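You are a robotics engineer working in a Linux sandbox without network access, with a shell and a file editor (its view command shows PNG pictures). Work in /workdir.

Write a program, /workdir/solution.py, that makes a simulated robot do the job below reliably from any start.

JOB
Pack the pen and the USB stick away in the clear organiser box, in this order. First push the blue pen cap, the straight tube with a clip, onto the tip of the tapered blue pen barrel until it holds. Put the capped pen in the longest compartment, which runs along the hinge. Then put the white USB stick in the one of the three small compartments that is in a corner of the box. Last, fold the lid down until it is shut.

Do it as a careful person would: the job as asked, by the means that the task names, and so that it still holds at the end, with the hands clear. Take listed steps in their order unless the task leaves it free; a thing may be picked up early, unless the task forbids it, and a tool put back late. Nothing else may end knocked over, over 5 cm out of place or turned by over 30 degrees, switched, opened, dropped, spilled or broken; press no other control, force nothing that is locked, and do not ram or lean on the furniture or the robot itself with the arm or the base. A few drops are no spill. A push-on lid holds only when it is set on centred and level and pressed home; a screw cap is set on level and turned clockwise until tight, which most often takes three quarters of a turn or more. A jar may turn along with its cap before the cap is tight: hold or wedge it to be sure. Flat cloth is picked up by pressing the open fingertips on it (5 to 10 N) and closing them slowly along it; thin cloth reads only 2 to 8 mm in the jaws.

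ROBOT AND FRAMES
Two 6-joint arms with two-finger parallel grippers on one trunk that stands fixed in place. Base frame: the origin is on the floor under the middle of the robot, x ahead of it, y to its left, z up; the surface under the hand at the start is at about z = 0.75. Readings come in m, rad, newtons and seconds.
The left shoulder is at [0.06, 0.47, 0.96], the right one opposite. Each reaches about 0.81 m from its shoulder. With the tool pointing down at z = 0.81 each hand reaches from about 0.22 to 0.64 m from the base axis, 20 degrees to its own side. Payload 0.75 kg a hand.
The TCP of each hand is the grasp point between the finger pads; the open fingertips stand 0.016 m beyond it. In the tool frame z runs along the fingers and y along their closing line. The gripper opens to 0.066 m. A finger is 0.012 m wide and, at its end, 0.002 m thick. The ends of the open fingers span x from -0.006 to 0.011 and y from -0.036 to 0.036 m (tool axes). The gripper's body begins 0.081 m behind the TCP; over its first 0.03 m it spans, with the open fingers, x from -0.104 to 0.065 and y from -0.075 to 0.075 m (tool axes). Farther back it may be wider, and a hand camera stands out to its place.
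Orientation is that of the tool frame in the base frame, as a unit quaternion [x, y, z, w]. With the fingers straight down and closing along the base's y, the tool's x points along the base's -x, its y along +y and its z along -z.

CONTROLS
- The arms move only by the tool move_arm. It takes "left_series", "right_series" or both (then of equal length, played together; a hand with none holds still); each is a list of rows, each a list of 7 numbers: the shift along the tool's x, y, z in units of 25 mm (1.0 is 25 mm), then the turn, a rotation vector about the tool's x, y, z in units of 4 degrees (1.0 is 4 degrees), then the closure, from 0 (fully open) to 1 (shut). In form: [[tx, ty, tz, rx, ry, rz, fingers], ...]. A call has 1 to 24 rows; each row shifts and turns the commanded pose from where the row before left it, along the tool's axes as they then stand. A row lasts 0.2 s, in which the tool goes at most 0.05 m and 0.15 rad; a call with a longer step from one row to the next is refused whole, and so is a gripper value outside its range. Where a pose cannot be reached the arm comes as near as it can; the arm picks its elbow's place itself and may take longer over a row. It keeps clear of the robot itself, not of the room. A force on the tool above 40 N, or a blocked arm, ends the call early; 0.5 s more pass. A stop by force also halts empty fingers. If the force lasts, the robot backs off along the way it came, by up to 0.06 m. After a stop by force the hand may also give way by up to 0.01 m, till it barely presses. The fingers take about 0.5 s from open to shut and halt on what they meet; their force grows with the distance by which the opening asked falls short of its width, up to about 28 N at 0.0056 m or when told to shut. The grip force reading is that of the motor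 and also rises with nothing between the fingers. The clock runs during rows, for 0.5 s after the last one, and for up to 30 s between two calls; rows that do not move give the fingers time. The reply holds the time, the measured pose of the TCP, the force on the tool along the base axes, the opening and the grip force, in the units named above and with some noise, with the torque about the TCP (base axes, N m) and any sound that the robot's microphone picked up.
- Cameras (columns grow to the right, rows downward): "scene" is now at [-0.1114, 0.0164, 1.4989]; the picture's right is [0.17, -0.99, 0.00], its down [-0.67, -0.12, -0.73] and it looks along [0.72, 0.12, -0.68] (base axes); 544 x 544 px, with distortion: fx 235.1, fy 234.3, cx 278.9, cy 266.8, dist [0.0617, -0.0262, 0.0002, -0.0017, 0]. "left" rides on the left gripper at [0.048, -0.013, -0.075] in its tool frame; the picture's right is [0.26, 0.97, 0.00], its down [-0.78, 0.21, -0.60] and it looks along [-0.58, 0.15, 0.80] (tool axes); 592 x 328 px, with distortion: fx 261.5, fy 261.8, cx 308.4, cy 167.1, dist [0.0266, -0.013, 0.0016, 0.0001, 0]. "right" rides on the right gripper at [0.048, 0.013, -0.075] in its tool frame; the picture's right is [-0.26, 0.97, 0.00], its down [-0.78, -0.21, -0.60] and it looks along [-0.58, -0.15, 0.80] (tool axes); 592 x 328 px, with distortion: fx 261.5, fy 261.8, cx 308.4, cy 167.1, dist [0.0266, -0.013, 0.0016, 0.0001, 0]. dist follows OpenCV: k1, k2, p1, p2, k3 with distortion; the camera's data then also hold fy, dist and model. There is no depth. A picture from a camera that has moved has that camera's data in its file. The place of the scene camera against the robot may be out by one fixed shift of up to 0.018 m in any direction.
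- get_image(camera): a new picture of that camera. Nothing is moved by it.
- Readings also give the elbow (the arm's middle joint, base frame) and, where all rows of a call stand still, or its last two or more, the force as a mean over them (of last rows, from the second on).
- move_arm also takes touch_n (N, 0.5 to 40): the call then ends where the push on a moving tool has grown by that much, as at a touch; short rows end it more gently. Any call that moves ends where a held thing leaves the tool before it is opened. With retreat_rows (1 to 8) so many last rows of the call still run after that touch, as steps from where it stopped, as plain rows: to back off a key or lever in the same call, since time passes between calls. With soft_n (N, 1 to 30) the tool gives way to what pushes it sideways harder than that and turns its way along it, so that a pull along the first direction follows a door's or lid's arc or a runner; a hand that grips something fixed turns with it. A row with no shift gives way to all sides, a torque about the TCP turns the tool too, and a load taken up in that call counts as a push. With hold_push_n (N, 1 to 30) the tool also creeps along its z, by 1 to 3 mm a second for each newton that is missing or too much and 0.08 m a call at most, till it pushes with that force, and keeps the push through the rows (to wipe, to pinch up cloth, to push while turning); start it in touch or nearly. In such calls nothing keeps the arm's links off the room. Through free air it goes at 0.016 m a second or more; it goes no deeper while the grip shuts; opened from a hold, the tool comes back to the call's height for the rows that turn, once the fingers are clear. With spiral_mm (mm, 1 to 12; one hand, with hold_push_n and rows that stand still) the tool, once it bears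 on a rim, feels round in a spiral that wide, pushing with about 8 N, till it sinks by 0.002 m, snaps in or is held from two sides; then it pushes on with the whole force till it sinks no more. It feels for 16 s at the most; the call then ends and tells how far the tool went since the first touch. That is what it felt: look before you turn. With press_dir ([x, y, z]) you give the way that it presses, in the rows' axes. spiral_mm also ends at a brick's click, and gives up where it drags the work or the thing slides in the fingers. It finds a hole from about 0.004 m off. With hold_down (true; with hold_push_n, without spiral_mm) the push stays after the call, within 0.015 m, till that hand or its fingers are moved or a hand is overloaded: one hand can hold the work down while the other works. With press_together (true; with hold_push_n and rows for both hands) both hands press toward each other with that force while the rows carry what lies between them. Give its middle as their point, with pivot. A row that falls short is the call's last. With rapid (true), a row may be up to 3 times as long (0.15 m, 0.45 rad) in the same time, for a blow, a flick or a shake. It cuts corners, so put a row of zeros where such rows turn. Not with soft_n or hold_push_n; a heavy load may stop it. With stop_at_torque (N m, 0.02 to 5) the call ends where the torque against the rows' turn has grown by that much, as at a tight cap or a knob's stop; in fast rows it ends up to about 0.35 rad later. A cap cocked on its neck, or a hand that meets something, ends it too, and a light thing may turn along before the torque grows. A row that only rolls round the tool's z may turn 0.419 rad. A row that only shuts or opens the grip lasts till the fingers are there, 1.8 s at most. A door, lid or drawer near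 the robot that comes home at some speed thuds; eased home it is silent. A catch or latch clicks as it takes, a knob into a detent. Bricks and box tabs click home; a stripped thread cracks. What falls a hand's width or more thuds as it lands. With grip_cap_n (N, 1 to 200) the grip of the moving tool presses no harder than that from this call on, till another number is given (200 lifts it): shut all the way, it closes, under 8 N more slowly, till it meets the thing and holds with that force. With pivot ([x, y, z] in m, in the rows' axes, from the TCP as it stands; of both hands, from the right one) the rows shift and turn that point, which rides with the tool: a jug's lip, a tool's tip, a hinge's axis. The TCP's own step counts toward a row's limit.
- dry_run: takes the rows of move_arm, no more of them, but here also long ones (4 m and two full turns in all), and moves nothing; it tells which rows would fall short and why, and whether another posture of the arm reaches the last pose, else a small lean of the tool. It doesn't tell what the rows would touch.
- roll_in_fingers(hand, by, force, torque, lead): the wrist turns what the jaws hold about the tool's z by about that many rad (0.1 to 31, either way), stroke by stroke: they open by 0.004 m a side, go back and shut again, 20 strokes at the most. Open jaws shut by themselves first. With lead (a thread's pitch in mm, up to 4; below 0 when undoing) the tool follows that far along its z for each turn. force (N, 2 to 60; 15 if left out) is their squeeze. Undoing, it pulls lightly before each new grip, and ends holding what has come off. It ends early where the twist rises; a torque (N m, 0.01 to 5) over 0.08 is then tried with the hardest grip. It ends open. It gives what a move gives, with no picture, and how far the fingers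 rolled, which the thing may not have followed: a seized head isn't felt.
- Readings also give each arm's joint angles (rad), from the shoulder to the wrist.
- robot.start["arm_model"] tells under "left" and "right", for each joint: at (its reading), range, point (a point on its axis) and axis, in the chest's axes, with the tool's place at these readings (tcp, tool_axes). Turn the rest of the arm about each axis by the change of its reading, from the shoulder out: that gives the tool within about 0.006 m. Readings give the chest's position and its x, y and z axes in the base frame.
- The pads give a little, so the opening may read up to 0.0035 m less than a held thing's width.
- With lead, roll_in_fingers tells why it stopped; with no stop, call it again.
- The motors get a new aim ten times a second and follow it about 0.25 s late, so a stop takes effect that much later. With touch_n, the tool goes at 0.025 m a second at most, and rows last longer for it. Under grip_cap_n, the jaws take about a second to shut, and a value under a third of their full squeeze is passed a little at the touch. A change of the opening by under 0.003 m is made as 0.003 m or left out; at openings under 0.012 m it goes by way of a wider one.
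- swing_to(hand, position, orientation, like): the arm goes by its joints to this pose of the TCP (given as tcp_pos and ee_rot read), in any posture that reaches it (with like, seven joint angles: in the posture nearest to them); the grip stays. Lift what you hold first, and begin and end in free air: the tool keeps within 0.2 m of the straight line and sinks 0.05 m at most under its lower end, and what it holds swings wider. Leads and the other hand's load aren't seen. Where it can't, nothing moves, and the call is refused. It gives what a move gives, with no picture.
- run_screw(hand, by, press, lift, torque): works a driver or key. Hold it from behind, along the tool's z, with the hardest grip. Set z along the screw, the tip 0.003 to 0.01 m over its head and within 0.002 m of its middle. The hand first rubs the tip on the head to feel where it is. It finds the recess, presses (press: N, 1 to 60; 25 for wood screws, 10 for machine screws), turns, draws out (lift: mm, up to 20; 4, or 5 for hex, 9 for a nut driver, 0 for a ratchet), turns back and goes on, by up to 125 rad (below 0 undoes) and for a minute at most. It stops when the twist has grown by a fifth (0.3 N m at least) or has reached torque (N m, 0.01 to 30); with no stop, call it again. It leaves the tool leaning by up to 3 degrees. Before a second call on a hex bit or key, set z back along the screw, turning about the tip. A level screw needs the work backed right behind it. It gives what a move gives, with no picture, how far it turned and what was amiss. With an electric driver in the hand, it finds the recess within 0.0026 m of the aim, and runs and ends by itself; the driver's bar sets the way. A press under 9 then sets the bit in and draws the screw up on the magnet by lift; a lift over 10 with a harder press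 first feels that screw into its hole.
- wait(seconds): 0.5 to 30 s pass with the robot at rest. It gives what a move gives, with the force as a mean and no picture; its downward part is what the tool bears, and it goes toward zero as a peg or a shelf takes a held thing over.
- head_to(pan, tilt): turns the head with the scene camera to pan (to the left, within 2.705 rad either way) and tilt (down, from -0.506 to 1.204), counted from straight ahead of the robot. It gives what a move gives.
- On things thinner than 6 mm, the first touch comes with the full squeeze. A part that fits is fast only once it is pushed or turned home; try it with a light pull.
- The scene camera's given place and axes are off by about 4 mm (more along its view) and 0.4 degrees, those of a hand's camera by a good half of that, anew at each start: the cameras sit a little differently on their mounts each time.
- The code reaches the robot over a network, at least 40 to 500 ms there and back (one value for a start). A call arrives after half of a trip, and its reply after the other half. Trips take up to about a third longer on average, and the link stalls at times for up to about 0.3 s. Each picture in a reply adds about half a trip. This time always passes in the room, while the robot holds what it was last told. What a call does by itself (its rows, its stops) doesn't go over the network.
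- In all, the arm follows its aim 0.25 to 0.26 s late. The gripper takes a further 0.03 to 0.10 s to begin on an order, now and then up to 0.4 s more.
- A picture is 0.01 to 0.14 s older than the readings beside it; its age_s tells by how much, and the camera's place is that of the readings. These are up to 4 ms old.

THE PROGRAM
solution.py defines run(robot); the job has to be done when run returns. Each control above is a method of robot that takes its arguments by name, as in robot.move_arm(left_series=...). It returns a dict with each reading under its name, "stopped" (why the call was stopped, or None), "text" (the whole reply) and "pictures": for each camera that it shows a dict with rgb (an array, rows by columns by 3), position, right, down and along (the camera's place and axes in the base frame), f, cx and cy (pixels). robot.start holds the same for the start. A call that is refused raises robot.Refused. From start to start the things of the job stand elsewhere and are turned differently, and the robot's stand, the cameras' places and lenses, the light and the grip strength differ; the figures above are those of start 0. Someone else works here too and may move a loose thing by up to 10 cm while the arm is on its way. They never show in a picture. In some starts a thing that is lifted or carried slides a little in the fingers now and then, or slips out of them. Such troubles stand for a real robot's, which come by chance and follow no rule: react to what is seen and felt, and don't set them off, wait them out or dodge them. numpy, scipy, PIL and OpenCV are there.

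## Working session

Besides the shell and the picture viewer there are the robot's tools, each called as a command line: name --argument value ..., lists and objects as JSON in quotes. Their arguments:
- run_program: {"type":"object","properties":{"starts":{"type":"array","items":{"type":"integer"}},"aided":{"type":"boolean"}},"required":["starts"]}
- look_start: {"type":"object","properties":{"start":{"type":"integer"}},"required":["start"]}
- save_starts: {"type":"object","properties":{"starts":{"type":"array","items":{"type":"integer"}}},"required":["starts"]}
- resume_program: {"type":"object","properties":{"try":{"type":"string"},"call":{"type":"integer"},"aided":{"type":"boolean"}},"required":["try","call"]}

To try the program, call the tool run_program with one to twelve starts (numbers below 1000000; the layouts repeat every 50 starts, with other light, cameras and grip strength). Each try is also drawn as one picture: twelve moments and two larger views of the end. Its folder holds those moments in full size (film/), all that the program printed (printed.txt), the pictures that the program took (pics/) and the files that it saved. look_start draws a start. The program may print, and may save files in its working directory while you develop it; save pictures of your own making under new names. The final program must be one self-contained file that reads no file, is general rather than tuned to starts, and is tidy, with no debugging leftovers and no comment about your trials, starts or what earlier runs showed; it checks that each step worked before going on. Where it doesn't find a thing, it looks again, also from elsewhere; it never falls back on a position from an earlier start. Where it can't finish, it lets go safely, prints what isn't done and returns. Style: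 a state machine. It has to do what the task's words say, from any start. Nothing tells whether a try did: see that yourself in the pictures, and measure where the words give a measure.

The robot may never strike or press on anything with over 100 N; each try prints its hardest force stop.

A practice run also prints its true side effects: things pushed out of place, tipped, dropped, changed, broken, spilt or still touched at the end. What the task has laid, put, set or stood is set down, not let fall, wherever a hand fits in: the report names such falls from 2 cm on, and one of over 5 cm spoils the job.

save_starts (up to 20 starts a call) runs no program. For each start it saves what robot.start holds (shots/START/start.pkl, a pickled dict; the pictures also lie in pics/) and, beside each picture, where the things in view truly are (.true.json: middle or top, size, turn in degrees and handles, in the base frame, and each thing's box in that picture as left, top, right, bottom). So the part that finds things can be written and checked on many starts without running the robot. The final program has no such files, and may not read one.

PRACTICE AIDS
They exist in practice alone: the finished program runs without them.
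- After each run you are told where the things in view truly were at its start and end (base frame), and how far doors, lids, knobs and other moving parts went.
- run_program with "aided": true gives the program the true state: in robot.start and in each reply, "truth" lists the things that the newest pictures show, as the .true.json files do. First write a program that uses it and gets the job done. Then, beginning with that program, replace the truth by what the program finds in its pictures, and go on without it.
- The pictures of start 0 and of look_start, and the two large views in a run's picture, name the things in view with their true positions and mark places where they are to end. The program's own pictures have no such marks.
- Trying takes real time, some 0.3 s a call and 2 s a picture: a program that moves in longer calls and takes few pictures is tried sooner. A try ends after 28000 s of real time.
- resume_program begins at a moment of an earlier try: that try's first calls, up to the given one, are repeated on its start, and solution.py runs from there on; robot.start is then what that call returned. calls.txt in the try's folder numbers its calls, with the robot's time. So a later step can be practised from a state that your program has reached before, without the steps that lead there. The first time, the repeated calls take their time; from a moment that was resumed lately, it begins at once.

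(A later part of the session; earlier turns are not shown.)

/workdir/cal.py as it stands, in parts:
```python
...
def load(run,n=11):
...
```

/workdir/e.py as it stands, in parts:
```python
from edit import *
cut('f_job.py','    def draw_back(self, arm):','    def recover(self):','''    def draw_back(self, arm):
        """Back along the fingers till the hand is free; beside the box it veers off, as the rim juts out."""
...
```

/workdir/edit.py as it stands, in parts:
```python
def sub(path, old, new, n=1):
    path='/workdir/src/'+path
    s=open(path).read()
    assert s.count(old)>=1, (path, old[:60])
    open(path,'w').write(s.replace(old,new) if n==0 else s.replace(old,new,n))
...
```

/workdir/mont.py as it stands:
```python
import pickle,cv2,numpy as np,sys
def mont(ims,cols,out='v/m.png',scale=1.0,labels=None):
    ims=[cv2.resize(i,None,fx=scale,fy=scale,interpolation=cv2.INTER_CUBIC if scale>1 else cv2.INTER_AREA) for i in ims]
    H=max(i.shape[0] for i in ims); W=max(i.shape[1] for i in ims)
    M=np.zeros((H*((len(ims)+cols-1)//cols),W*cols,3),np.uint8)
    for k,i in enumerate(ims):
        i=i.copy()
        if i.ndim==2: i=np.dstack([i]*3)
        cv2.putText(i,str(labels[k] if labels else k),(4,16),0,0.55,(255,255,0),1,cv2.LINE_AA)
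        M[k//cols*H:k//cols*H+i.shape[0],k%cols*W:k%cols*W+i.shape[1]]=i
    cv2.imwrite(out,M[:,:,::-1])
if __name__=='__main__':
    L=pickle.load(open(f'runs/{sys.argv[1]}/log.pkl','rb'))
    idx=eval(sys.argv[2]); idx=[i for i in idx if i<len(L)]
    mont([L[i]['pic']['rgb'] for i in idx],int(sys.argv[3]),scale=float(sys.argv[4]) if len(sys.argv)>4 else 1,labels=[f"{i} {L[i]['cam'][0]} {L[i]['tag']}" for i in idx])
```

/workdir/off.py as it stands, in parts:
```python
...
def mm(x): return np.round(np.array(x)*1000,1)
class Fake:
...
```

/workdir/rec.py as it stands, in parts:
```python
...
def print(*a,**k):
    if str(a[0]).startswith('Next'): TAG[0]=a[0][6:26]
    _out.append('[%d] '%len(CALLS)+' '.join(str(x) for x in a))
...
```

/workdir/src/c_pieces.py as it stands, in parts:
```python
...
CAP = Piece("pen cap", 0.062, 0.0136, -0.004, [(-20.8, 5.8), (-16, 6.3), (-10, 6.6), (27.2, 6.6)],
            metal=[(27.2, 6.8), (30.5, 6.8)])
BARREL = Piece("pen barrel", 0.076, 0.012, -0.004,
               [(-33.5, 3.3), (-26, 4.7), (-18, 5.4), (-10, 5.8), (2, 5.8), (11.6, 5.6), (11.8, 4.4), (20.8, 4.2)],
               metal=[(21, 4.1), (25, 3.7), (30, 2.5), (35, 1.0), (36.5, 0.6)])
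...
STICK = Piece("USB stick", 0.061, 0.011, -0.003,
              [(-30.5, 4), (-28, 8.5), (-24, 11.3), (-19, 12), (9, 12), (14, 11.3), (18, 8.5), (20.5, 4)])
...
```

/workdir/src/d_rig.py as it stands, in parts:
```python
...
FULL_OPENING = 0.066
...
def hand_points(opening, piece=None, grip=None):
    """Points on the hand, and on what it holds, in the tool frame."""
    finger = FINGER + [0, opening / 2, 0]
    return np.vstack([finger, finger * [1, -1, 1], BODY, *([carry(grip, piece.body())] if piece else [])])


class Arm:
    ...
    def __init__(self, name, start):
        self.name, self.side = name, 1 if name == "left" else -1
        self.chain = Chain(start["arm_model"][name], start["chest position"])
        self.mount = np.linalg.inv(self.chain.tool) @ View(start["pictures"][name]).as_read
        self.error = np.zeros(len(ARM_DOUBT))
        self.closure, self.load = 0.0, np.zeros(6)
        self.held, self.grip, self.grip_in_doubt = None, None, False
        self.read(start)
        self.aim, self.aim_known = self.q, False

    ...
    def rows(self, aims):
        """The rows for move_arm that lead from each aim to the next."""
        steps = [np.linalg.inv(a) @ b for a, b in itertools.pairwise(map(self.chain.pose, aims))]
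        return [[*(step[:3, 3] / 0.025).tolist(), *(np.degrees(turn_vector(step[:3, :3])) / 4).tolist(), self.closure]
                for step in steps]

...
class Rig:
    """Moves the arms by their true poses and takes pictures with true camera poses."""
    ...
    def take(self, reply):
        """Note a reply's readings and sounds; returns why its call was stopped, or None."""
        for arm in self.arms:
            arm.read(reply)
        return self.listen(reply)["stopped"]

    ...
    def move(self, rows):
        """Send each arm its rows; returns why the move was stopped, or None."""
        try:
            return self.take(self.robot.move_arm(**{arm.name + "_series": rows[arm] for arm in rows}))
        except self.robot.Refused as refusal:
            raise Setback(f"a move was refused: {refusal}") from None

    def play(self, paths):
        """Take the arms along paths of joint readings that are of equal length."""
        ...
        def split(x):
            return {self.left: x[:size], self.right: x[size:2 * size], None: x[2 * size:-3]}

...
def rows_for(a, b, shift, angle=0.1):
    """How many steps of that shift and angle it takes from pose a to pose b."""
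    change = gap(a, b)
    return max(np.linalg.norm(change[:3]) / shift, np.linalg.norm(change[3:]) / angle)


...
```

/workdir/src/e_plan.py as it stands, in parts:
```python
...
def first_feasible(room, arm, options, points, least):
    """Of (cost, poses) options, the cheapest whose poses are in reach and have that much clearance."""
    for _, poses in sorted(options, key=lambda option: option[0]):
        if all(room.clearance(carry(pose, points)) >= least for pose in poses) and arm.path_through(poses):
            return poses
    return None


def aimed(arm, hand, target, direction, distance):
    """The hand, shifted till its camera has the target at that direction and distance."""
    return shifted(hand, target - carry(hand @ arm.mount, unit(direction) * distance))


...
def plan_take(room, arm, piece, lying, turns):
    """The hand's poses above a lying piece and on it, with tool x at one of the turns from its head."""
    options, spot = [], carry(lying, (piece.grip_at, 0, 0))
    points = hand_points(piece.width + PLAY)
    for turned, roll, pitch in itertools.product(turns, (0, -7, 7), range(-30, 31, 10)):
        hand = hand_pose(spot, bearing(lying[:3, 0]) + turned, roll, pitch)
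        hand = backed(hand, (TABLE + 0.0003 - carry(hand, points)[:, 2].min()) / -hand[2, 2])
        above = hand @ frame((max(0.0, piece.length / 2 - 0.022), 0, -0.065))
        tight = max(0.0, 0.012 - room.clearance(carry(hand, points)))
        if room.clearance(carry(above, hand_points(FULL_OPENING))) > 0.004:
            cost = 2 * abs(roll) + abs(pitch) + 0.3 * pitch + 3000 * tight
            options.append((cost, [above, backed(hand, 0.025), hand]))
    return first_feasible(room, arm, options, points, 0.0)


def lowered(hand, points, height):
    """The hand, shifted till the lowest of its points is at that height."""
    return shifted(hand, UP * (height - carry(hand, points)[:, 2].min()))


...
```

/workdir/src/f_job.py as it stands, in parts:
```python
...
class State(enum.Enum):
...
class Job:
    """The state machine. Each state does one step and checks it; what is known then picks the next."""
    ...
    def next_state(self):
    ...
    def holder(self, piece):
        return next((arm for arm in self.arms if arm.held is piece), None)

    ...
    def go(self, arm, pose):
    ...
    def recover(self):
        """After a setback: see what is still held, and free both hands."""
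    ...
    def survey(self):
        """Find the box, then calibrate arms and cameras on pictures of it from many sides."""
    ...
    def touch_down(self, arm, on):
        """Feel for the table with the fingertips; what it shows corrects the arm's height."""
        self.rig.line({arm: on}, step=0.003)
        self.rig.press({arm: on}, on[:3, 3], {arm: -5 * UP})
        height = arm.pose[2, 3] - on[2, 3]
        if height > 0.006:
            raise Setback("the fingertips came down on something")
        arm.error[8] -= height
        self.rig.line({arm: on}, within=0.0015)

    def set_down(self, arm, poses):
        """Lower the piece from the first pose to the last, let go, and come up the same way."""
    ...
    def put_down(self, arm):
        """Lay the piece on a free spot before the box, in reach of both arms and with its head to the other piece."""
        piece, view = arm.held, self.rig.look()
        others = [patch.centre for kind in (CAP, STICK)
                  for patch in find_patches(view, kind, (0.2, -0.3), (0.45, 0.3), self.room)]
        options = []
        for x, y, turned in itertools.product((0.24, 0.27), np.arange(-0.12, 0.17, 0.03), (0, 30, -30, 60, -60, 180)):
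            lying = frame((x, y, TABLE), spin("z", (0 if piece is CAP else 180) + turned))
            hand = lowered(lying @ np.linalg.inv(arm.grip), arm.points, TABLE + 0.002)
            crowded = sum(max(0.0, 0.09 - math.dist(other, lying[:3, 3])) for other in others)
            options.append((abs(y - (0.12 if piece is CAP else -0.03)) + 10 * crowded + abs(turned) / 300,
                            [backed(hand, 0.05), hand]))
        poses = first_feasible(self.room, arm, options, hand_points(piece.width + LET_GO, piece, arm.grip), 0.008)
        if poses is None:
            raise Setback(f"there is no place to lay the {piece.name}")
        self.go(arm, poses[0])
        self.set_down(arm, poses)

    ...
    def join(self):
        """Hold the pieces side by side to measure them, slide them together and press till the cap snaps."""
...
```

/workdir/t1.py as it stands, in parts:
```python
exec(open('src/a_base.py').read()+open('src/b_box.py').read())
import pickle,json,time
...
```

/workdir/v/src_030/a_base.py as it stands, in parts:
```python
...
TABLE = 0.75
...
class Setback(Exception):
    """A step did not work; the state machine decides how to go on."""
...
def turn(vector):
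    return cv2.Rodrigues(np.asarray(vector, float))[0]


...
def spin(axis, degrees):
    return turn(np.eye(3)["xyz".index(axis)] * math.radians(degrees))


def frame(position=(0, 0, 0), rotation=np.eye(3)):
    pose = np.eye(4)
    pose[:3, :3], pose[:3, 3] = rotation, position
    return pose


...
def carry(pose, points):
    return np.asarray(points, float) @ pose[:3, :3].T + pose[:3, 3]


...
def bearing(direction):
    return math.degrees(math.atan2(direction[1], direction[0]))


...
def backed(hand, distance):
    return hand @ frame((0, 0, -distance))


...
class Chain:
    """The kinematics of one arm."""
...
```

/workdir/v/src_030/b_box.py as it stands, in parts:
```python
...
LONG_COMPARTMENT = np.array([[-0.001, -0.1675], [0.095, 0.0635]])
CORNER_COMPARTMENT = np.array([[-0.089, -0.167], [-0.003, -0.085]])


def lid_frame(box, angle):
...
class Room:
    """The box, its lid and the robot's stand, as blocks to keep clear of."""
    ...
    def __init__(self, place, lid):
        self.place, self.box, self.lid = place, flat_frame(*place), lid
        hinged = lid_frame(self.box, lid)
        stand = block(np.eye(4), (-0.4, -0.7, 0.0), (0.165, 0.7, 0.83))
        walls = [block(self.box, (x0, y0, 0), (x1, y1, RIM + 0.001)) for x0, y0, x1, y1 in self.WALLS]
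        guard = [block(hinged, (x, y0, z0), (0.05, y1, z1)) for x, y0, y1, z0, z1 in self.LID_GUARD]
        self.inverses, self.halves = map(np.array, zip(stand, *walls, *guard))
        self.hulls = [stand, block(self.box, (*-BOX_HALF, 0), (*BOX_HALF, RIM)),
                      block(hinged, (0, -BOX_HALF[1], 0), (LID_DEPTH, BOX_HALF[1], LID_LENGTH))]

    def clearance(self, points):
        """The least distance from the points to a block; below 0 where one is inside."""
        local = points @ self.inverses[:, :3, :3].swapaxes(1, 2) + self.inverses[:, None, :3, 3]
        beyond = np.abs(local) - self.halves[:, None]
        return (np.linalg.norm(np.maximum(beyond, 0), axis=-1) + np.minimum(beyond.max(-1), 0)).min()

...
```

```bash
cd /workdir; ls runs/040_start265397/; cat off.py | head -50; cat rec.py; grep -n "short" runs/040_start265397/calls.txt | head -20; sed -n 1,5p runs/040_start265397/calls.txt
```

```text
calls.pkl
calls.txt
film
film.png
log.pkl
out.txt
pics
printed.txt
solution.py
import pickle,sys,numpy as np
np.set_printoptions(suppress=True,precision=4,linewidth=200)
import glob
src=''.join(open(f).read() for f in sorted(glob.glob('src/*.py')))
exec(compile(src,'src','exec'))
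def mm(x): return np.round(np.array(x)*1000,1)
class Fake:
    def __init__(s,n=0): s.start=pickle.load(open(f'shots/{n}/start.pkl','rb'))
BOXES=[(x,y,0.) for x in(.457,.507) for y in(.02,.07,.12)]
from mont import mont
def vw(l):
    v=View(l['pic']); v.pose=l['pose']; v.hand=l['hand']; return v
def strip(v,c,ax,L=.05,W=.012,res=.0002):
    side=unit(np.cross(ax,c-v.pose[:3,3]))
    s=np.arange(-L,L,res); t=np.arange(-W,W,res)
    P=c+s[None,:,None]*ax+t[:,None,None]*side
    px=v.project(P).astype(np.float32)
    return cv2.remap(v.rgb,px[...,0],px[...,1],cv2.INTER_CUBIC)

# ---- development recorder ----
import pickle as _pk, builtins as _bi, traceback as _tb
LOG=[]; CALLS=[]; _out=[]; TAG=['']
def print(*a,**k):
    if str(a[0]).startswith('Next'): TAG[0]=a[0][6:26]
    _out.append('[%d] '%len(CALLS)+' '.join(str(x) for x in a))
class _Rec:
    def __init__(s,r):
        s._r=r; s.start=r.start; s.Refused=r.Refused; s._old=[]
        if 'RESUME' in globals():
            s.start,s._old=_pk.load(open('/workdir/runs/%s/calls.pkl'%RESUME[0],'rb')); s._old=s._old[:RESUME[1]]
            s._pics=_pk.load(open('/workdir/runs/%s/log.pkl'%RESUME[0],'rb'))
        s._last=s.start
    def _call(s,n,k):
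        i=len(CALLS)
        if i>=len(s._old): return getattr(s._r,n)(**k)
        assert s._old[i][0]==n,(i,n,s._old[i][0])
        if 'refused' in s._old[i][2]: raise s.Refused(s._old[i][2]['refused'])
        return dict(s._old[i][2],pictures={l['cam']:l['pic'] for l in s._pics if l['call']==i+1})
    def __getattr__(s,n):
        def g(**k):
            try: r=s._call(n,k)
            except s._r.Refused as e:
                CALLS.append((n,k,{'refused':str(e)})); print('REFUSED',n,e); raise
            CALLS.append((n,k,{a:b for a,b in r.items() if a!='pictures'}))
            if r.get('stopped'): print('STOPPED',r['stopped'])
            for line in r.get('text','').split('\n'):
                if not line.startswith(('t:','left_','right_','chest','head','left joints','right joints','taken')): print('TEXT',line)
            if 't' in r: s._last=r
            for c,p in r.get('pictures',{}).items():
                LOG.append(dict(tag=TAG[0],cam=c,pic=p,call=len(CALLS),read={a:b for a,b in s._last.items() if a not in('pictures','text')},truth=r.get('truth')))
            return r
        return g
_look=Rig.look
def _look2(self,arm=None):
    v=_look(self,arm); LOG[-1].update(pose=v.pose,hand=getattr(v,'hand',None),held={a.held.name:(a.pose,a.grip) for a in self.arms if a.held}); return v
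Rig.look=_look2
_run=run
def run(robot):
    np.set_printoptions(suppress=True,precision=4,linewidth=200)
    rec=_Rec(robot)
    try: _run(rec)
    except Exception: print(_tb.format_exc()); _bi.print(_tb.format_exc()[-600:])
    finally:
        _pk.dump(LOG,open('log.pkl','wb')); _pk.dump((rec.start,CALLS),open('calls.pkl','wb')); open('out.txt','w').write('\n'.join(_out)+'\n')
        _bi.print('\n'.join([l for l in _out if 'DBG' not in l and 'Next' not in l and 'TEXT' not in l and 'STOPPED' not in l])[-500:])
1 0.9 s swing_to
2 1.9 s swing_to
3 4.4 s move_arm
4 5.8 s head_to
5 6.0 s get_image
```

```bash
cd /workdir; cat > y3.py <<'E'
from off import *
start,calls=pickle.load(open('runs/040_start265397/calls.pkl','rb'))
ch={n:Chain(start['arm_model'][n],start['chest position']) for n in('left','right')}
cmd=None
for i,(n,k,r) in enumerate(calls):
    if n=='swing_to' and k['hand']=='right': cmd=frame(k['position'],Rotation.from_quat(k['orientation']).as_matrix())
    if n=='move_arm' and 'right_series' in k and cmd is not None:
        for row in k['right_series']: cmd=cmd@frame(np.array(row[:3])*0.025,turn(np.radians(np.array(row[3:6])*4)))
        t=[l for l in r['text'].split('\n') if not l.startswith(('t:','left_','right_','chest','head','left joints','right joints','taken'))]
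        if i>100 and (t or i<135): print(i+1,mm(cmd[:3,3]),mm(np.array(r['right_tcp_pos'])-cmd[:3,3]),r['stopped'],' '.join(t)[:230])
E
python3 y3.py | head -60
```

```text
102 [244.  -68.2 778.4] [-2.  -6.5 -6. ] None 
103 [242.4 -70.6 770.7] [-0.7 -1.8 -2.2] None 
104 [242.4 -71.4 774.8] [-0.8 -2.  -6.8] None 
105 [244.7 -66.4 780.4] [ -2.7  -7.  -11.5] None 
106 [244.7 -66.4 780.4] [ -2.6  -6.5 -11.2] None 
107 [246.8 -64.2 820.3] [ -4.  -10.1 -22.7] None 
109 [415.5 -48.6 857.4] [-4.9 -2.9 -8.5] None 
111 [414.  -47.4 857.3] [-2.6 -3.3 -9. ] None 
112 [412.1 -48.7 818.5] [-1.4 -0.8 -5.3] None 
113 [412.1 -48.3 783.9] [-0.5 -1.4 -4.2] None 
114 [415.7 -42.2 807.8] [ -5.3  -7.5 -27.9] None 
115 [415.7 -42.2 807.8] [ -6.   -7.1 -27. ] None 
116 [416.  -44.  881.3] [ -4.6  -5.9 -32.4] None 
117 [416.  -44.  881.3] [ -4.6  -5.9 -30.7] None 
118 [398.  -34.5 890.2] [-2.2 -2.6 -8.7] None 
120 [ 277.5 -295.4 1060.4] [ 2.5  1.  -6.1] None 
```

```bash
cd /workdir; sed -i 's/if i>100 and (t or i<135)/if i<135/' y3.py; python3 y3.py | sed -n '25,70p' | cut -c1-260; grep -n "Next\|Setback" runs/040_start265397/out.txt
```

```text
69 [280.6   6.6 866.4] [ -0.9  -3.2 -20.8] None 
70 [274.    8.7 850.2] [ 3.3 -4.9 -5.1] None 
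71 [264.1   9.2 863.5] [ 12.1  -5.8 -18.2] None 
72 [261.5   7.6 853.3] [14.3 -4.7 -7.8] None 
73 [259.1  10.3 855.3] [ 16.6  -7.6 -10. ] None 
74 [257.6  12.5 856.4] [ 18.8  -9.7 -10.5] None 
75 [254.8  13.  855.9] [ 21.4 -10.1  -9.9] None 
76 [248.5  12.5 853.9] [27.3 -9.2 -7.4] None heard: snap
77 [276.6   7.2 859.9] [ -1.   -4.2 -13.3] None 
78 [276.6   7.2 859.9] [ -2.2  -3.2 -13.1] None 
79 [277.1 -49.2 889.2] [ -3.5  -2.1 -16.6] None 
80 [ 279.1 -295.3 1064.7] [ -0.4   2.8 -12.8] None 
95 [ 279.1 -295.3 1064.7] [ 0.6  1.9 -7.3] None 
96 [236.7 -59.8 874.9] [-0.6 -5.2 -7.3] None 
98 [241.  -77.8 850. ] [ -1.4  -4.2 -16.9] None 
100 [241.  -77.8 850. ] [ -1.5  -4.9 -17.3] None 
101 [244.1 -68.5 797.6] [-3.  -7.  -5.8] None 
102 [244.  -68.2 778.4] [-2.  -6.5 -6. ] None 
103 [242.4 -70.6 770.7] [-0.7 -1.8 -2.2] None 
104 [242.4 -71.4 774.8] [-0.8 -2.  -6.8] None 
105 [244.7 -66.4 780.4] [ -2.7  -7.  -11.5] None 
106 [244.7 -66.4 780.4] [ -2.6  -6.5 -11.2] None 
107 [246.8 -64.2 820.3] [ -4.  -10.1 -22.7] None 
109 [415.5 -48.6 857.4] [-4.9 -2.9 -8.5] None 
111 [414.  -47.4 857.3] [-2.6 -3.3 -9. ] None 
112 [412.1 -48.7 818.5] [-1.4 -0.8 -5.3] None 
113 [412.1 -48.3 783.9] [-0.5 -1.4 -4.2] None 
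114 [415.7 -42.2 807.8] [ -5.3  -7.5 -27.9] None 
115 [415.7 -42.2 807.8] [ -6.   -7.1 -27. ] None 
116 [416.  -44.  881.3] [ -4.6  -5.9 -32.4] None 
117 [416.  -44.  881.3] [ -4.6  -5.9 -30.7] None 
118 [398.  -34.5 890.2] [-2.2 -2.6 -8.7] None 
120 [ 277.5 -295.4 1060.4] [ 2.5  1.  -6.1] None 
1:[0] Next: measure the box.
2:[27] Next: pick up the cap.
3:[40] Next: pick up the barrel.
4:[54] Next: push the cap onto the barrel.
6:[79] Next: put the pen in the long compartment.
7:[92] Next: pick up the USB stick.
8:[107] Next: put the USB stick in the corner compartment.
9:[119] Next: fold the lid down.
11:[130] Next: make sure that the lid is shut.
```

```bash
cd /workdir; ls -d runs/*265397* runs/04*; for d in runs/*265397*; do echo $d; ls $d; done; cat runs/039_start265397/printed.txt
```

```text
runs/039_start265397
runs/040_start265397
runs/040_start265397
runs/041_start265397
runs/041_start265397
runs/042_start265397
runs/042_start265397
runs/043_start0
runs/039_start265397
calls.txt
film
film.png
pics
printed.txt
solution.py
runs/040_start265397
calls.pkl
calls.txt
film
film.png
log.pkl
out.txt
pics
printed.txt
solution.py
runs/041_start265397
calls.txt
film
film.png
pics
printed.txt
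solution.py
runs/042_start265397
calls.txt
film
film.png
printed.txt
solution.py
Next: measure the box.
Next: pick up the cap.
Next: pick up the barrel.
Next: push the cap onto the barrel.
Next: put the pen in the long compartment.
Next: pick up the USB stick.
Setback: the USB stick is no longer where it was.
Next: pick up the USB stick.
Setback: the fingertips came down on something.
Next: pick up the USB stick.
Setback: the fingertips came down on something.
Next: pick up the USB stick.
Setback: the fingertips came down on something.
Next: pick up the USB stick.
Setback: the fingertips came down on something.
Next: pick up the USB stick.
Setback: the fingertips came down on something.
Next: pick up the USB stick.
Setback: the fingertips came down on something.
Next: pick up the USB stick.
Setback: the fingertips came down on something.
Not done: put the USB stick in the corner compartment; fold the lid down; make sure that the lid is shut.
```

```bash
cd /workdir; diff runs/041_start265397/solution.py v/final_038.py | head -60; cat runs/041_start265397/printed.txt | cut -c1-400; cat runs/041_start265397/calls.txt | tail -12; sed -n '92,125p' runs/039_start265397/calls.txt | tr '\n' ';'
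```

```text
0a1,1647
> """Cap the pen, pack it and the USB stick in the organiser box, and shut the lid.
> 
> Lengths are in metres. A pose is a 4 x 4 matrix in the base frame. "As read" is what the motors
> report; every other pose is corrected by a calibration made on the box at the start of the job.
> The state machine, Job, stands at the end of the file.
> """
> import contextlib
> import enum
> import itertools
> import math
> 
> import cv2
> import numpy as np
> from scipy import ndimage
> from scipy.optimize import least_squares
> from scipy.spatial.transform import Rotation
> 
> TABLE = 0.75
> UP = np.array([0.0, 0.0, 1.0])
> 
> 
> class Setback(Exception):
>     """A step did not work; the state machine decides how to go on."""
> 
> 
> # ---------------------------------------------------------------- geometry
> 
> def turn(vector):
>     return cv2.Rodrigues(np.asarray(vector, float))[0]
> 
> 
> def turn_vector(matrix):
>     return Rotation.from_matrix(matrix).as_rotvec()
> 
> 
> def unit(vector):
>     vector = np.asarray(vector, float)
>     return vector / np.linalg.norm(vector, axis=-1, keepdims=True)
> 
> 
> def spin(axis, degrees):
>     return turn(np.eye(3)["xyz".index(axis)] * math.radians(degrees))
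> 
> 
> def frame(position=(0, 0, 0), rotation=np.eye(3)):
>     pose = np.eye(4)
>     pose[:3, :3], pose[:3, 3] = rotation, position
>     return pose
> 
> 
> def flat_frame(x, y, yaw):
>     return frame((x, y, TABLE), turn(UP * yaw))
> 
> 
> def carry(pose, points):
>     return np.asarray(points, float) @ pose[:3, :3].T + pose[:3, 3]
> 
> 
> def shifted(pose, shift):
text t: 208.6
left_tcp_pos: [0.2731, 0.3089, 1.0494]
left_ee_rot: [0.907, 0.421, 0.015, -0.019]
left_ft_force: [2.2, -3.0, -0.2]
left_torque: [0.06, 0.01, 0.02]
left_opening: 0.066
left_grip_force: 0.0
left_joint angles: [0.681, -0.288, 0.0, 1.909, -0.045, 1.541, -1.59]
left_elbow: [0.038, 0.4884, 1.265]
right_tcp_pos: [0.2274, -0.1264, 0.7862]
right_ee_rot: [-0.55, 0.834, 0.041, 0.003]
right_ft_force: [-0.1, -3.0, 5.7]
right_torque: [-0.34, 0.13, 0.09]
right_opening: 0.0376
right_grip_force: 0.0
right_joint angles: [1.082, 0.414, 0.0, 2.007, 0.108, 0.681, -0.166]
right_elbow: [0.1421, -0.3149, 1.2111]
right hand out of reach, approached as far as the arm can: row 1 (row 1: the arm would meet the robot's body; short by 0.004 m and 0.017 rad)
right joints allow a turn about the tool's z of: [3.142, -2.793]
chest position: [-0.0001, -0.0, 0.96]
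chest axes: [[1.0, 0.0, 0.0], [0.0, 1.0, 0.0], [0.0, 0.0, 1.0]]
head pan, tilt: [0.0, 0.899]
right_tcp_pos [0.2274, -0.1264, 0.7862]
right_ee_rot [-0.55, 0.834, 0.041, 0.003]
right_ft_force [-0.1, -3.0, 5.7]
right_torque [-0.34, 0.13, 0.09]
right_opening 0.0376
right_grip_force 0.0
right_joint angles [1.082, 0.414, 0.0, 2.007, 0.108, 0.681, -0.166]
right_elbow [0.1421, -0.3149, 1.2111]
110 198.7 s move_arm
111 198.9 s get_image
112 200.6 s move_arm
113 201.8 s move_arm
114 202.9 s move_arm
115 203.9 s move_arm
116 204.9 s move_arm
117 205.8 s move_arm
118 207.6 s move_arm
119 208.6 s move_arm
120 208.8 s get_image
121 209.2 s get_image
92 155.6 s move_arm;93 159.0 s move_arm;94 159.3 s get_image;95 163.6 s move_arm;96 163.9 s get_image;97 165.6 s move_arm;98 169.0 s move_arm;99 169.2 s get_image;100 177.1 s move_arm;101 178.2 s move_arm;102 178.5 s get_image;103 180.6 s wait;104 182.0 s move_arm;105 185.4 s move_arm;106 185.7 s get_image;107 189.0 s move_arm;108 189.3 s get_image;109 197.7 s move_arm;110 198.7 s move_arm;111 198.9 s get_image;112 200.6 s move_arm;113 201.8 s move_arm;114 202.9 s move_arm;115 203.9 s move_arm;116 204.9 s move_arm;117 205.8 s move_arm;118 207.6 s move_arm;119 208.6 s move_arm;120 210.3 s wait;121 211.9 s move_arm;122 215.3 s move_arm;123 215.5 s get_image;124 217.3 s move_arm;125 220.5 s move_arm;
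```

```bash
cd /workdir; ls runs/*/out.txt | wc -l; grep -l "out of reach, appr" runs/*/out.txt | wc -l; grep "out of reach, appr" runs/*/out.txt | cut -c1-220 | tail -30; cat runs/*/out.txt | grep TEXT | sed 's/.*TEXT //; s/[-0-9.]\+/N/g' | cut -c1-110 | sort | uniq -c | sort -rn | head -20
```

```text
91
1
runs/028_start10/out.txt:[212] TEXT left hand out of reach, approached as far as the arm can: row 5 (row 5: the arm would meet the robot's body; short by 0.004 m and 0.0 rad)
runs/028_start10/out.txt:[216] TEXT left hand out of reach, approached as far as the arm can: row 13 (row 13: the arm would meet the robot's body; short by 0.003 m and 0.0 rad)
    209 stops so far: N, the hardest at N N
     75 heard: snap
     71 heard: thud
      3 stopped in row N (right hand): the held thing left the tool; the commanded pose is now the measured one
      3 stopped in row N (right hand): the force on the tool passed its limit at N N (the readings are from after the 
      2 left hand out of reach, approached as far as the arm can: row N (row N: the arm would meet the robot's body; s
      2 heard: pop
```

```bash
cd /workdir; cat x6.py; cat x7.py; cat edit.py; cat mk.sh
```

```text
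from off import *
import time
rng=np.random.default_rng(1)
rig=Rig(Fake(0))
def park(arm,roll=None):
    arm.q=parked(arm); arm.q[5]=rng.uniform(-2.8,2.8) if roll is None else roll
def clear(room,arm,path):
    pts=arm.points
    path=resampled(path,np.arange(len(path)),np.arange(0,len(path)-0.99,0.5))
    return min(room.clearance(carry(arm.pose_at(q,arm.error),pts)) for q in path)
def both(room,arm,pose):
    end=arm.joints_for(pose); park(arm)
    a=clear(room,arm,route(room,arm,end)[0]); arm.q=end
    b=clear(room,arm,route(room,arm,parked(arm))[0])
    return a,b,room.clearance(carry(pose,arm.points))
res={'look':[],'take':[],'stow':[],'stowpen':[]}; desc={'stow':[],'stowpen':[]}; none={k:0 for k in res}; t0=time.time()
for n in range(int(sys.argv[1])):
    place=np.array(BOXES[rng.integers(6)])+rng.normal(0,[.003,.003,.01]); room=Room(place,88)
    while True:
        p=np.r_[rng.uniform([0.24,-0.36],[0.62,0.36]),TABLE+0.0055]
        loc=carry(np.linalg.inv(room.box),p)[:2]
        if np.any(np.abs(loc)>BOX_HALF+0.04) and loc[0]<0.1: break
    arm=rig.left if p[1]>0 else rig.right
    arm.held=None; arm.opening=FULL_OPENING; park(arm)
    pose=plan_look(room,arm,p)
    if pose is None: none['look']+=1
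    else: res['look'].append((*both(room,arm,pose),*p[:2]))
    lying=frame(p,spin('z',rng.uniform(0,360))); park(arm)
    poses=plan_take(room,arm,STICK,lying,[0,180])
    if poses is None: none['take']+=1
    else: res['take'].append((*both(room,arm,poses[0]),*p[:2]))
    for key,piece,comp in(('stow',STICK,CORNER_COMPARTMENT),('stowpen',PEN,LONG_COMPARTMENT)):
        a2=rig.right if piece is STICK else rig.arms[n%2]
        if piece is STICK:
            hand=hand_pose((piece.grip_at+rng.normal(0,.002),0,TIP-0.0052),rng.choice([0,180]),0,rng.choice([-20,-10,0,0,10,20]))
            grip=np.linalg.inv(hand)
        else:
            q=(CAP,CAP_IN_PEN) if a2 is rig.left else (BARREL,BARREL_IN_PEN)
            grip=np.linalg.inv(hand_pose((-0.004+rng.normal(0,.002),0,TIP-0.006),0,0,rng.choice([-10,0,0,0,10])))@np.linalg.inv(q[1])
        a2.held,a2.grip,a2.opening=piece,grip,piece.width; park(a2)
        plan=plan_stow(room,a2,piece,grip,comp,a2.pose)
        if plan is None: none[key]+=1
        else:
            res[key].append((*both(room,a2,plan[1][0]),*place[:2]))
            pts=hand_points(piece.width+LET_GO,piece,grip)
            cl=[room.clearance(carry(between(plan[1][0],plan[1][-1],s),pts)) for s in np.linspace(0,1,25)]; desc[key].append(min(cl))
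            if min(cl)<0.002: print(key,a2.name,mm(cl[::2]))
        a2.held=None; a2.opening=FULL_OPENING
for k,v in res.items():
    v=np.array(v); m=v[:,:2].min(1); o=np.argsort(m)[:5]
    print(k,len(v),'none',none[k],'under 4mm',(m<0.004).sum(),'under 8',(m<0.008).sum()); print(mm(v[o]))
for k,v in desc.items(): print(k,'descent',mm(np.percentile(v,[0,5,10,25,50])))
print(time.time()-t0)
from off import *
import collections
rng=np.random.default_rng(2)
rig=Rig(Fake(0)); R=collections.defaultdict(list)
def park(arm): arm.q=parked(arm); arm.q[5]=rng.uniform(-2.8,2.8)
def test(key,room,arm,pose):
    path,ok=route(room,arm,arm.joints_for(pose)); pts=arm.points
    cl=[room.clearance(carry(arm.pose_at(q,arm.error),pts)) for q in path]
    R[key].append((ok,min(cl),cl[-1])); arm.q=path[-1]
for n in range(48):
    place=np.array(BOXES[n%6])+rng.normal(0,[.004,.004,.015])
    for arm in rig.arms:
        arm.held=None; arm.error=rng.normal(0,ARM_DOUBT*0.7)
        for key,plan,lid,op in(('fold',plan_fold,rng.integers(82,92),STRADDLE),('raise',plan_raise,FALLEN,FULL_OPENING),('press',plan_press,87,0.004)):
            room=Room(place,lid); park(arm); arm.opening=op; poses=plan(room,arm)
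            if poses: test(key+arm.name,room,arm,poses[0])
    room=Room(place,88)
    for arm,piece in zip(rig.arms,(CAP,BARREL)):
        arm.held=piece; arm.opening=piece.width; arm.grip=np.linalg.inv(hand_pose((-0.004,0,TIP-0.006),0,0,rng.choice([-10,0,0,10])))
        park(arm)
        lying=frame((place[0]-0.2+0.03*(piece is BARREL)+rng.normal(0,.02),place[1]+(0.08 if piece is CAP else -0.07)+rng.normal(0,.02),TABLE+0.036),spin('z',(0 if piece is CAP else 180)+rng.normal(0,20)))
        q=arm.joints_for(lying@np.linalg.inv(arm.grip))
        if q is not None and room.clearance(carry(lying@np.linalg.inv(arm.grip),arm.points))>0.012: arm.q=q
    try:
        c=Capping(rig,room); test('joinR',room,rig.right,c.barrel_hand(c.cap_hand(),0,0.06)); test('joinL',room,rig.left,c.cap_hand())
    except Setback as s: print(s)
for k,v in R.items():
    v=np.array(v); print(k,len(v),'refused',int((v[:,0]==0).sum()),'min',mm(np.sort(v[:,1])[:3]),'end',mm(np.percentile(v[:,2],[0,50])),mm(v[v[:,0]==0][:4,1:]).tolist())
def sub(path, old, new, n=1):
    path='/workdir/src/'+path
    s=open(path).read()
    assert s.count(old)>=1, (path, old[:60])
    open(path,'w').write(s.replace(old,new) if n==0 else s.replace(old,new,n))
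def cut(path, start, end, new):
    path='/workdir/src/'+path
    s=open(path).read(); a=s.index(start); b=s.index(end,a) if end else len(s)
    open(path,'w').write(s[:a]+new+s[b:])
#!/bin/bash
cd /workdir; cat src/*.py "$@" rec.py > solution.py; python3 -m py_compile solution.py && wc -l solution.py
```

```bash
cd /workdir; python3 - <<'E'
import json,glob,numpy as np
np.set_printoptions(suppress=True,linewidth=200)
xs={}
for f in glob.glob('/workdir/shots/*/pics/*scene*.true.json'):
    d=json.load(open(f))
    for t in d['things']:
        if 'centre' in t and t['name'] in('pen cap','pen barrel','wide USB stick'): xs.setdefault(t['name'],[]).append([*t['centre'][:2],t['yaw']])
for k,v in xs.items():
    v=np.array(v); v=v[np.argsort(v[:,0])]
    print(k,len(v)); print(v.T.round(3))
E
python3 - <<'E'
from edit import *
sub('b_box.py','''CORNER_COMPARTMENT = np.array([[-0.089, -0.167], [-0.003, -0.085]])
''','''CORNER_COMPARTMENT = np.array([[-0.089, -0.167], [-0.003, -0.085]])
STAND_FRONT, STAND_TOP = 0.165, 0.83  # of the robot's own stand, in the base frame
''')
sub('b_box.py','(0.165, 0.7, 0.83))','(STAND_FRONT, 0.7, STAND_TOP))')
sub('d_rig.py','''        self.held, self.grip, self.grip_in_doubt = None, None, False
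''','''        self.held, self.grip, self.grip_in_doubt = None, None, False
        self.blocked = []  # poses that the hand did not get down to
''')
sub('d_rig.py','''        try:
            return self.take(self.robot.move_arm(**{arm.name + "_series": rows[arm] for arm in rows}))
        except self.robot.Refused as refusal:
            raise Setback(f"a move was refused: {refusal}") from None
''','''        try:
            reply = self.robot.move_arm(**{arm.name + "_series": rows[arm] for arm in rows})
        except self.robot.Refused as refusal:
            raise Setback(f"a move was refused: {refusal}") from None
        for arm in rows:
            arm.aim_known &= f"{arm.name} hand out of reach" not in reply["text"]
        return self.take(reply)
''')
sub('e_plan.py','''def aimed(arm''','''def berth(hand):
    """The hand's distance from the stand as the robot's controller reckons it, with the fingers wide open.

    Nearer than about 0.01 it won't go.
    """
    beyond = carry(hand, hand_points(FULL_OPENING))[:, ::2] - (STAND_FRONT, STAND_TOP)
    return np.linalg.norm(np.maximum(beyond, 0), axis=1).min()


def aimed(arm''')
sub('e_plan.py','''        tight = max(0.0, 0.012 - room.clearance(carry(hand, points)))
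        if room.clearance(carry(above, hand_points(FULL_OPENING))) > 0.004:
            cost = 2 * abs(roll) + abs(pitch) + 0.3 * pitch + 3000 * tight
            options.append((cost, [above, backed(hand, 0.025), hand]))
''','''        poses = [above, backed(hand, 0.025), hand]
        from_stand = min(map(berth, poses))
        if from_stand > 0.004 and room.clearance(carry(above, hand_points(FULL_OPENING))) > 0.004:
            tight = max(0.0, 0.012 - room.clearance(carry(hand, points))) + max(0.0, 0.018 - from_stand)
            failures = sum(rows_for(hand, pose, 0.012, 0.2) < 1 for pose in arm.blocked)
            options.append((2 * abs(roll) + abs(pitch) + 0.3 * pitch + 3000 * tight + 50 * failures, poses))
''')
sub('f_job.py','''        if height > 0.006:
            raise Setback("the fingertips came down on something")
''','''        if height > 0.006:
            arm.blocked.append(on)
            raise Setback("the fingertips did not get down to the table")
''')
E
cat > y4.py <<'E'
from off import *
import time
rig=Rig(Fake(0)); room=Room(np.array([.457,.02,0]),88)
for piece,turns,ys in((STICK,[0,180],(-0.135,)),(CAP,[0],(0.15,)),(CAP,[0,180],(0.15,)),(BARREL,[0],(0.0,))):
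    arm=rig.left if piece is CAP else rig.right
    print(piece.name,turns)
    for x in (0.195,0.205,0.215,0.225,0.235,0.25,0.265):
        row=[]
        for yaw in range(0,360 if len(turns)==1 else 180,30 if len(turns)==1 else 15):
            lying=frame((x,ys[0],TABLE+piece.height/2),spin('z',yaw))
            p=plan_take(room,arm,piece,lying,turns)
            row.append('   --   ' if p is None else '%2d/%3d/%1d'%(1000*min(map(berth,p)),math.degrees(math.asin(p[-1][2,0])),abs(p[-1][2,1])>0.05))
        print(x,' '.join(row))
E
time python3 y4.py
```

```text
pen barrel 30
[[  0.29   0.29   0.29   0.29   0.29   0.29   0.29   0.29   0.29   0.29   0.29   0.29   0.29   0.29   0.29   0.29   0.29   0.29   0.29   0.29   0.29   0.29   0.29   0.29   0.34   0.34   0.34   0.34
    0.34   0.34]
 [  0.     0.     0.     0.05   0.    -0.05   0.     0.    -0.05   0.     0.    -0.05  -0.05  -0.05   0.    -0.05   0.05   0.05   0.     0.     0.     0.     0.05   0.05   0.    -0.05  -0.05  -0.05
    0.     0.  ]
 [-90.   -90.   -90.   -90.   -90.   -90.   -90.   -90.   -90.   -90.   -90.   -90.   -90.   -90.   -90.   -90.   -90.   -90.   -90.   -90.   -90.   -90.   -90.   -90.   -90.   -90.   -90.   -90.
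  -90.   -90.  ]]
wide USB stick 30
[[   0.249    0.261    0.265    0.276    0.305    0.306    0.314    0.319    0.32     0.323    0.336    0.345    0.346    0.347    0.355    0.355    0.359    0.363    0.364    0.37     0.391
     0.395    0.396    0.417    0.456    0.461    0.47     0.475    0.477    0.481]
 [  -0.316   -0.222   -0.187   -0.175   -0.112   -0.292   -0.094   -0.062   -0.267   -0.197   -0.262   -0.289   -0.129   -0.149   -0.152   -0.309   -0.362   -0.081   -0.149   -0.248   -0.214
    -0.116   -0.145   -0.296   -0.202   -0.176   -0.269   -0.202   -0.156   -0.213]
 [ 150.     -25.    -121.    -149.      -5.      83.     174.      74.      15.     154.     -36.     142.     -99.      31.     -98.     -40.    -154.       6.     -48.     -55.     -60.
    65.     -52.     132.     -28.     117.      66.    -109.    -177.      50.   ]]
pen cap 30
[[  0.259   0.259   0.259   0.259   0.259   0.259   0.259   0.259   0.259   0.259   0.259   0.259   0.259   0.259   0.259   0.259   0.259   0.259   0.259   0.259   0.259   0.259   0.259   0.259
    0.309   0.309   0.309   0.309   0.309   0.309]
 [  0.15    0.15    0.15    0.2     0.15    0.1     0.15    0.15    0.1     0.15    0.15    0.1     0.1     0.1     0.15    0.1     0.2     0.2     0.15    0.15    0.15    0.15    0.2     0.2
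    0.15    0.1     0.1     0.1     0.15    0.15 ]
 [-90.    -90.    -90.    -90.    -90.    -90.    -90.    -90.    -90.    -90.    -90.    -90.    -90.    -90.    -90.    -90.    -90.    -90.    -90.    -90.    -90.    -90.    -90.    -90.
  -90.    -90.    -90.    -90.    -90.    -90.   ]]
USB stick [0, 180]
0.195 19/-20/0 11/-29/0  4/-29/1    --       --       --       --       --       --       --     9/-29/1 17/-29/0
0.205 18/-10/0 21/-29/0 14/-29/1    --       --       --       --       --       --     7/-29/1 14/-29/0 19/-20/0
0.215 18/  0/0 23/-20/0 19/-29/0  6/-29/0  4/ 29/1    --       --       --     7/-29/1 17/-29/1 24/-29/0 19/-10/0
0.225 21/  0/0 23/-10/0 20/-20/0 16/-29/0 14/ 29/1  9/-29/1  5/  0/1 10/-29/1 17/-29/1 20/-29/0 16/-10/0 20/  0/0
0.235 21/  0/0 21/  0/0 21/-10/0 19/-20/0 19/ 19/1 16/-19/1 15/  0/1 17/-19/1 20/-29/0 16/-10/0 17/  0/0 21/  0/0
0.25 21/  0/0 21/  0/0 21/  0/0 16/  0/0 20/ 10/0 17/-10/0 14/  0/0 17/-10/0 22/-10/0 19/  0/0 21/  0/0 21/  0/0
0.265 21/  0/0 21/  0/0 21/  0/0 21/  0/0 24/  0/0 23/  0/0 27/  0/0 24/  0/0 27/  0/0 30/  0/0 27/  0/0 29/  0/0
pen cap [0]
0.195 17/-20/0    --       --       --       --     4/ 29/0 14/ 10/0  9/ 29/1    --       --       --       --   
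0.205 17/-10/0 12/-29/1    --       --       --     5/ 20/0 16/ 10/0 14/ 29/0    --       --       --    12/-29/1
0.215 17/  0/0 17/-29/0    --       --     7/ 29/1  7/ 10/0 17/ 10/0 15/ 20/0  7/ 29/1    --       --    17/-29/0
0.225 21/  0/0 19/-20/0 13/-29/1  5/  0/1 17/ 29/1 17/ 10/0 21/ 10/0 17/ 10/0 17/ 29/1  5/  0/1    --    19/-20/0
0.235 21/  0/0 20/-10/0 16/-29/0 15/  0/1 16/  9/1 20/ 10/0 28/ 10/0 20/ 10/0 16/  9/1 15/  0/1    --    20/-10/0
0.25 21/  0/0 21/  0/0 19/-10/0 14/  0/0 15/  0/0 14/  0/0 22/  0/0 14/  0/0 15/  0/0 14/  0/0 22/  0/1 21/  0/0
0.265 21/  0/0 21/  0/0 23/  0/0 27/  0/0 28/  0/0 28/  0/0 37/  0/0 28/  0/0 28/  0/0 27/  0/0 34/  0/1 21/  0/0
pen cap [0, 180]
0.195 17/-20/0 10/-29/0    --       --       --       --       --       --       --       --     9/-29/1 17/-29/0
0.205 17/-10/0 20/-29/0 12/-29/1    --       --       --       --       --       --     7/ 29/1 14/-29/0 20/-20/0
0.215 17/  0/0 22/-20/0 17/-29/0 11/-29/1    --       --       --       --     7/ 29/1 11/-29/0 15/-20/0 20/-10/0
0.225 21/  0/0 22/-10/0 19/-20/0 15/-29/0 13/-29/1  5/-19/1  5/  0/1 10/-29/1 17/ 29/1 21/-29/0 17/-10/0 21/  0/0
0.235 21/  0/0 21/  0/0 20/-10/0 18/-20/0 16/-29/0 18/-29/1 15/  0/1 17/-19/1 16/  9/1 16/-10/0 18/  0/0 21/  0/0
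0.25 21/  0/0 21/  0/0 21/  0/0 15/  0/0 19/-10/0 16/-10/0 14/  0/0 18/-10/0 15/  0/0 20/  0/0 21/  0/0 21/  0/0
0.265 21/  0/0 21/  0/0 21/  0/0 21/  0/0 23/  0/0 22/  0/0 27/  0/0 25/  0/0 28/  0/0 31/  0/0 28/  0/0 30/  0/0
pen barrel [0]
0.195 18/-20/0    --       --       --       --     5/ 29/0 14/ 10/0  5/ 29/0    --       --       --       --   
0.205 17/-10/0    --       --       --       --     6/ 20/0 16/ 10/0  6/ 20/0    --       --       --    12/-29/1
0.215 17/  0/0  9/-20/0    --       --     7/ 29/1  7/ 10/0 17/ 10/0  7/ 10/0    --       --       --    18/-29/0
0.225 21/  0/0 19/-20/0    --     5/  0/1 17/ 29/1 17/ 10/0 21/ 10/0 17/ 10/0 12/ 19/1  5/  0/1 13/-29/1 19/-20/0
0.235 21/  0/0 20/-10/0    --    15/  0/1 16/  9/1 20/ 10/0 28/ 10/0 20/ 10/0 16/  9/1 15/  0/1 16/-29/0 20/-10/0
0.25 21/  0/0 21/  0/0  7/ -9/1 14/  0/0 15/  0/0 14/  0/0 22/  0/0 14/  0/0 15/  0/0 14/  0/0 19/-10/0 21/  0/0
0.265 21/  0/0 21/  0/0 12/  0/1 27/  0/0 28/  0/0 28/  0/0 37/  0/0 28/  0/0 28/  0/0 27/  0/0 23/  0/0 21/  0/0
real	0m8.374s
user	0m8.519s
sys	0m0.056s
```

```bash
cd /workdir; python3 - <<'E'
from edit import *
sub('f_job.py','''            options.append((abs(y - (0.12 if piece is CAP else -0.03)) + 10 * crowded + abs(turned) / 300,
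                            [backed(hand, 0.05), hand]))
''','''            cost = abs(y - (0.12 if piece is CAP else -0.03)) + 10 * crowded + abs(turned) / 300
            if berth(hand) > 0.012:
                options.append((cost, [backed(hand, 0.05), hand]))
''')
E
cat > /tmp/dev_stand.py <<'E'

def run(robot):
    job=Job(robot); rig=job.rig; job.survey(); job.done.add(State.SURVEY)
    rng=np.random.default_rng(int(abs(robot.start['right_tcp_pos'][1])*1e4))
    def attempt(f):
        for _ in range(5):
            try: return f()
            except Setback as s: print('Setback:',s); job.recover()
    def lay(piece,arm,ys,xs,spread):
        for _ in range(300):
            yaw=rng.uniform(-spread,spread)+(180 if piece is BARREL else 0)
            lying=frame((rng.uniform(*xs),rng.uniform(*ys),TABLE),spin('z',yaw))
            hand=lowered(lying@np.linalg.inv(arm.grip),arm.points,TABLE+0.002)
            poses=[backed(hand,0.06),hand]
            if min(map(berth,poses))>0.011 and berth(hand)<0.024 and first_feasible(job.room,arm,[(0,poses)],arm.points,0.008):
                print('LAY',piece.name,lying[:2,3].round(3),round(yaw),'berth %.3f'%berth(hand))
                job.go(arm,poses[0]); job.set_down(arm,poses); return
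    _pick=job.pick_up
    def pick(arm,poses,piece,lying):
        print('PICK',arm.name,piece.name,lying[:2,3].round(3),round(bearing(lying[:3,0])),'berth %.3f'%min(map(berth,poses)),'pitch %.0f roll %.0f'%tuple(np.degrees(np.arcsin(poses[-1][2,:2]))))
        return _pick(arm,poses,piece,lying)
    job.pick_up=pick
    for k in range(4):
        attempt(lambda: job.take(STICK,[job.right],[0,180]))
        if job.holder(STICK): attempt(lambda: lay(STICK,job.holder(STICK),(-0.24,-0.12),(0.2,0.245),180))
    for k in range(2):
        attempt(lambda: job.take(CAP,[job.left],[0]))
        if job.holder(CAP): attempt(lambda: lay(CAP,job.holder(CAP),(0.12,0.22),(0.2,0.24),70))
    job.state=job.next_state(); job.run()
E
./mk.sh /tmp/dev_stand.py
```

```text
1743 solution.py
```

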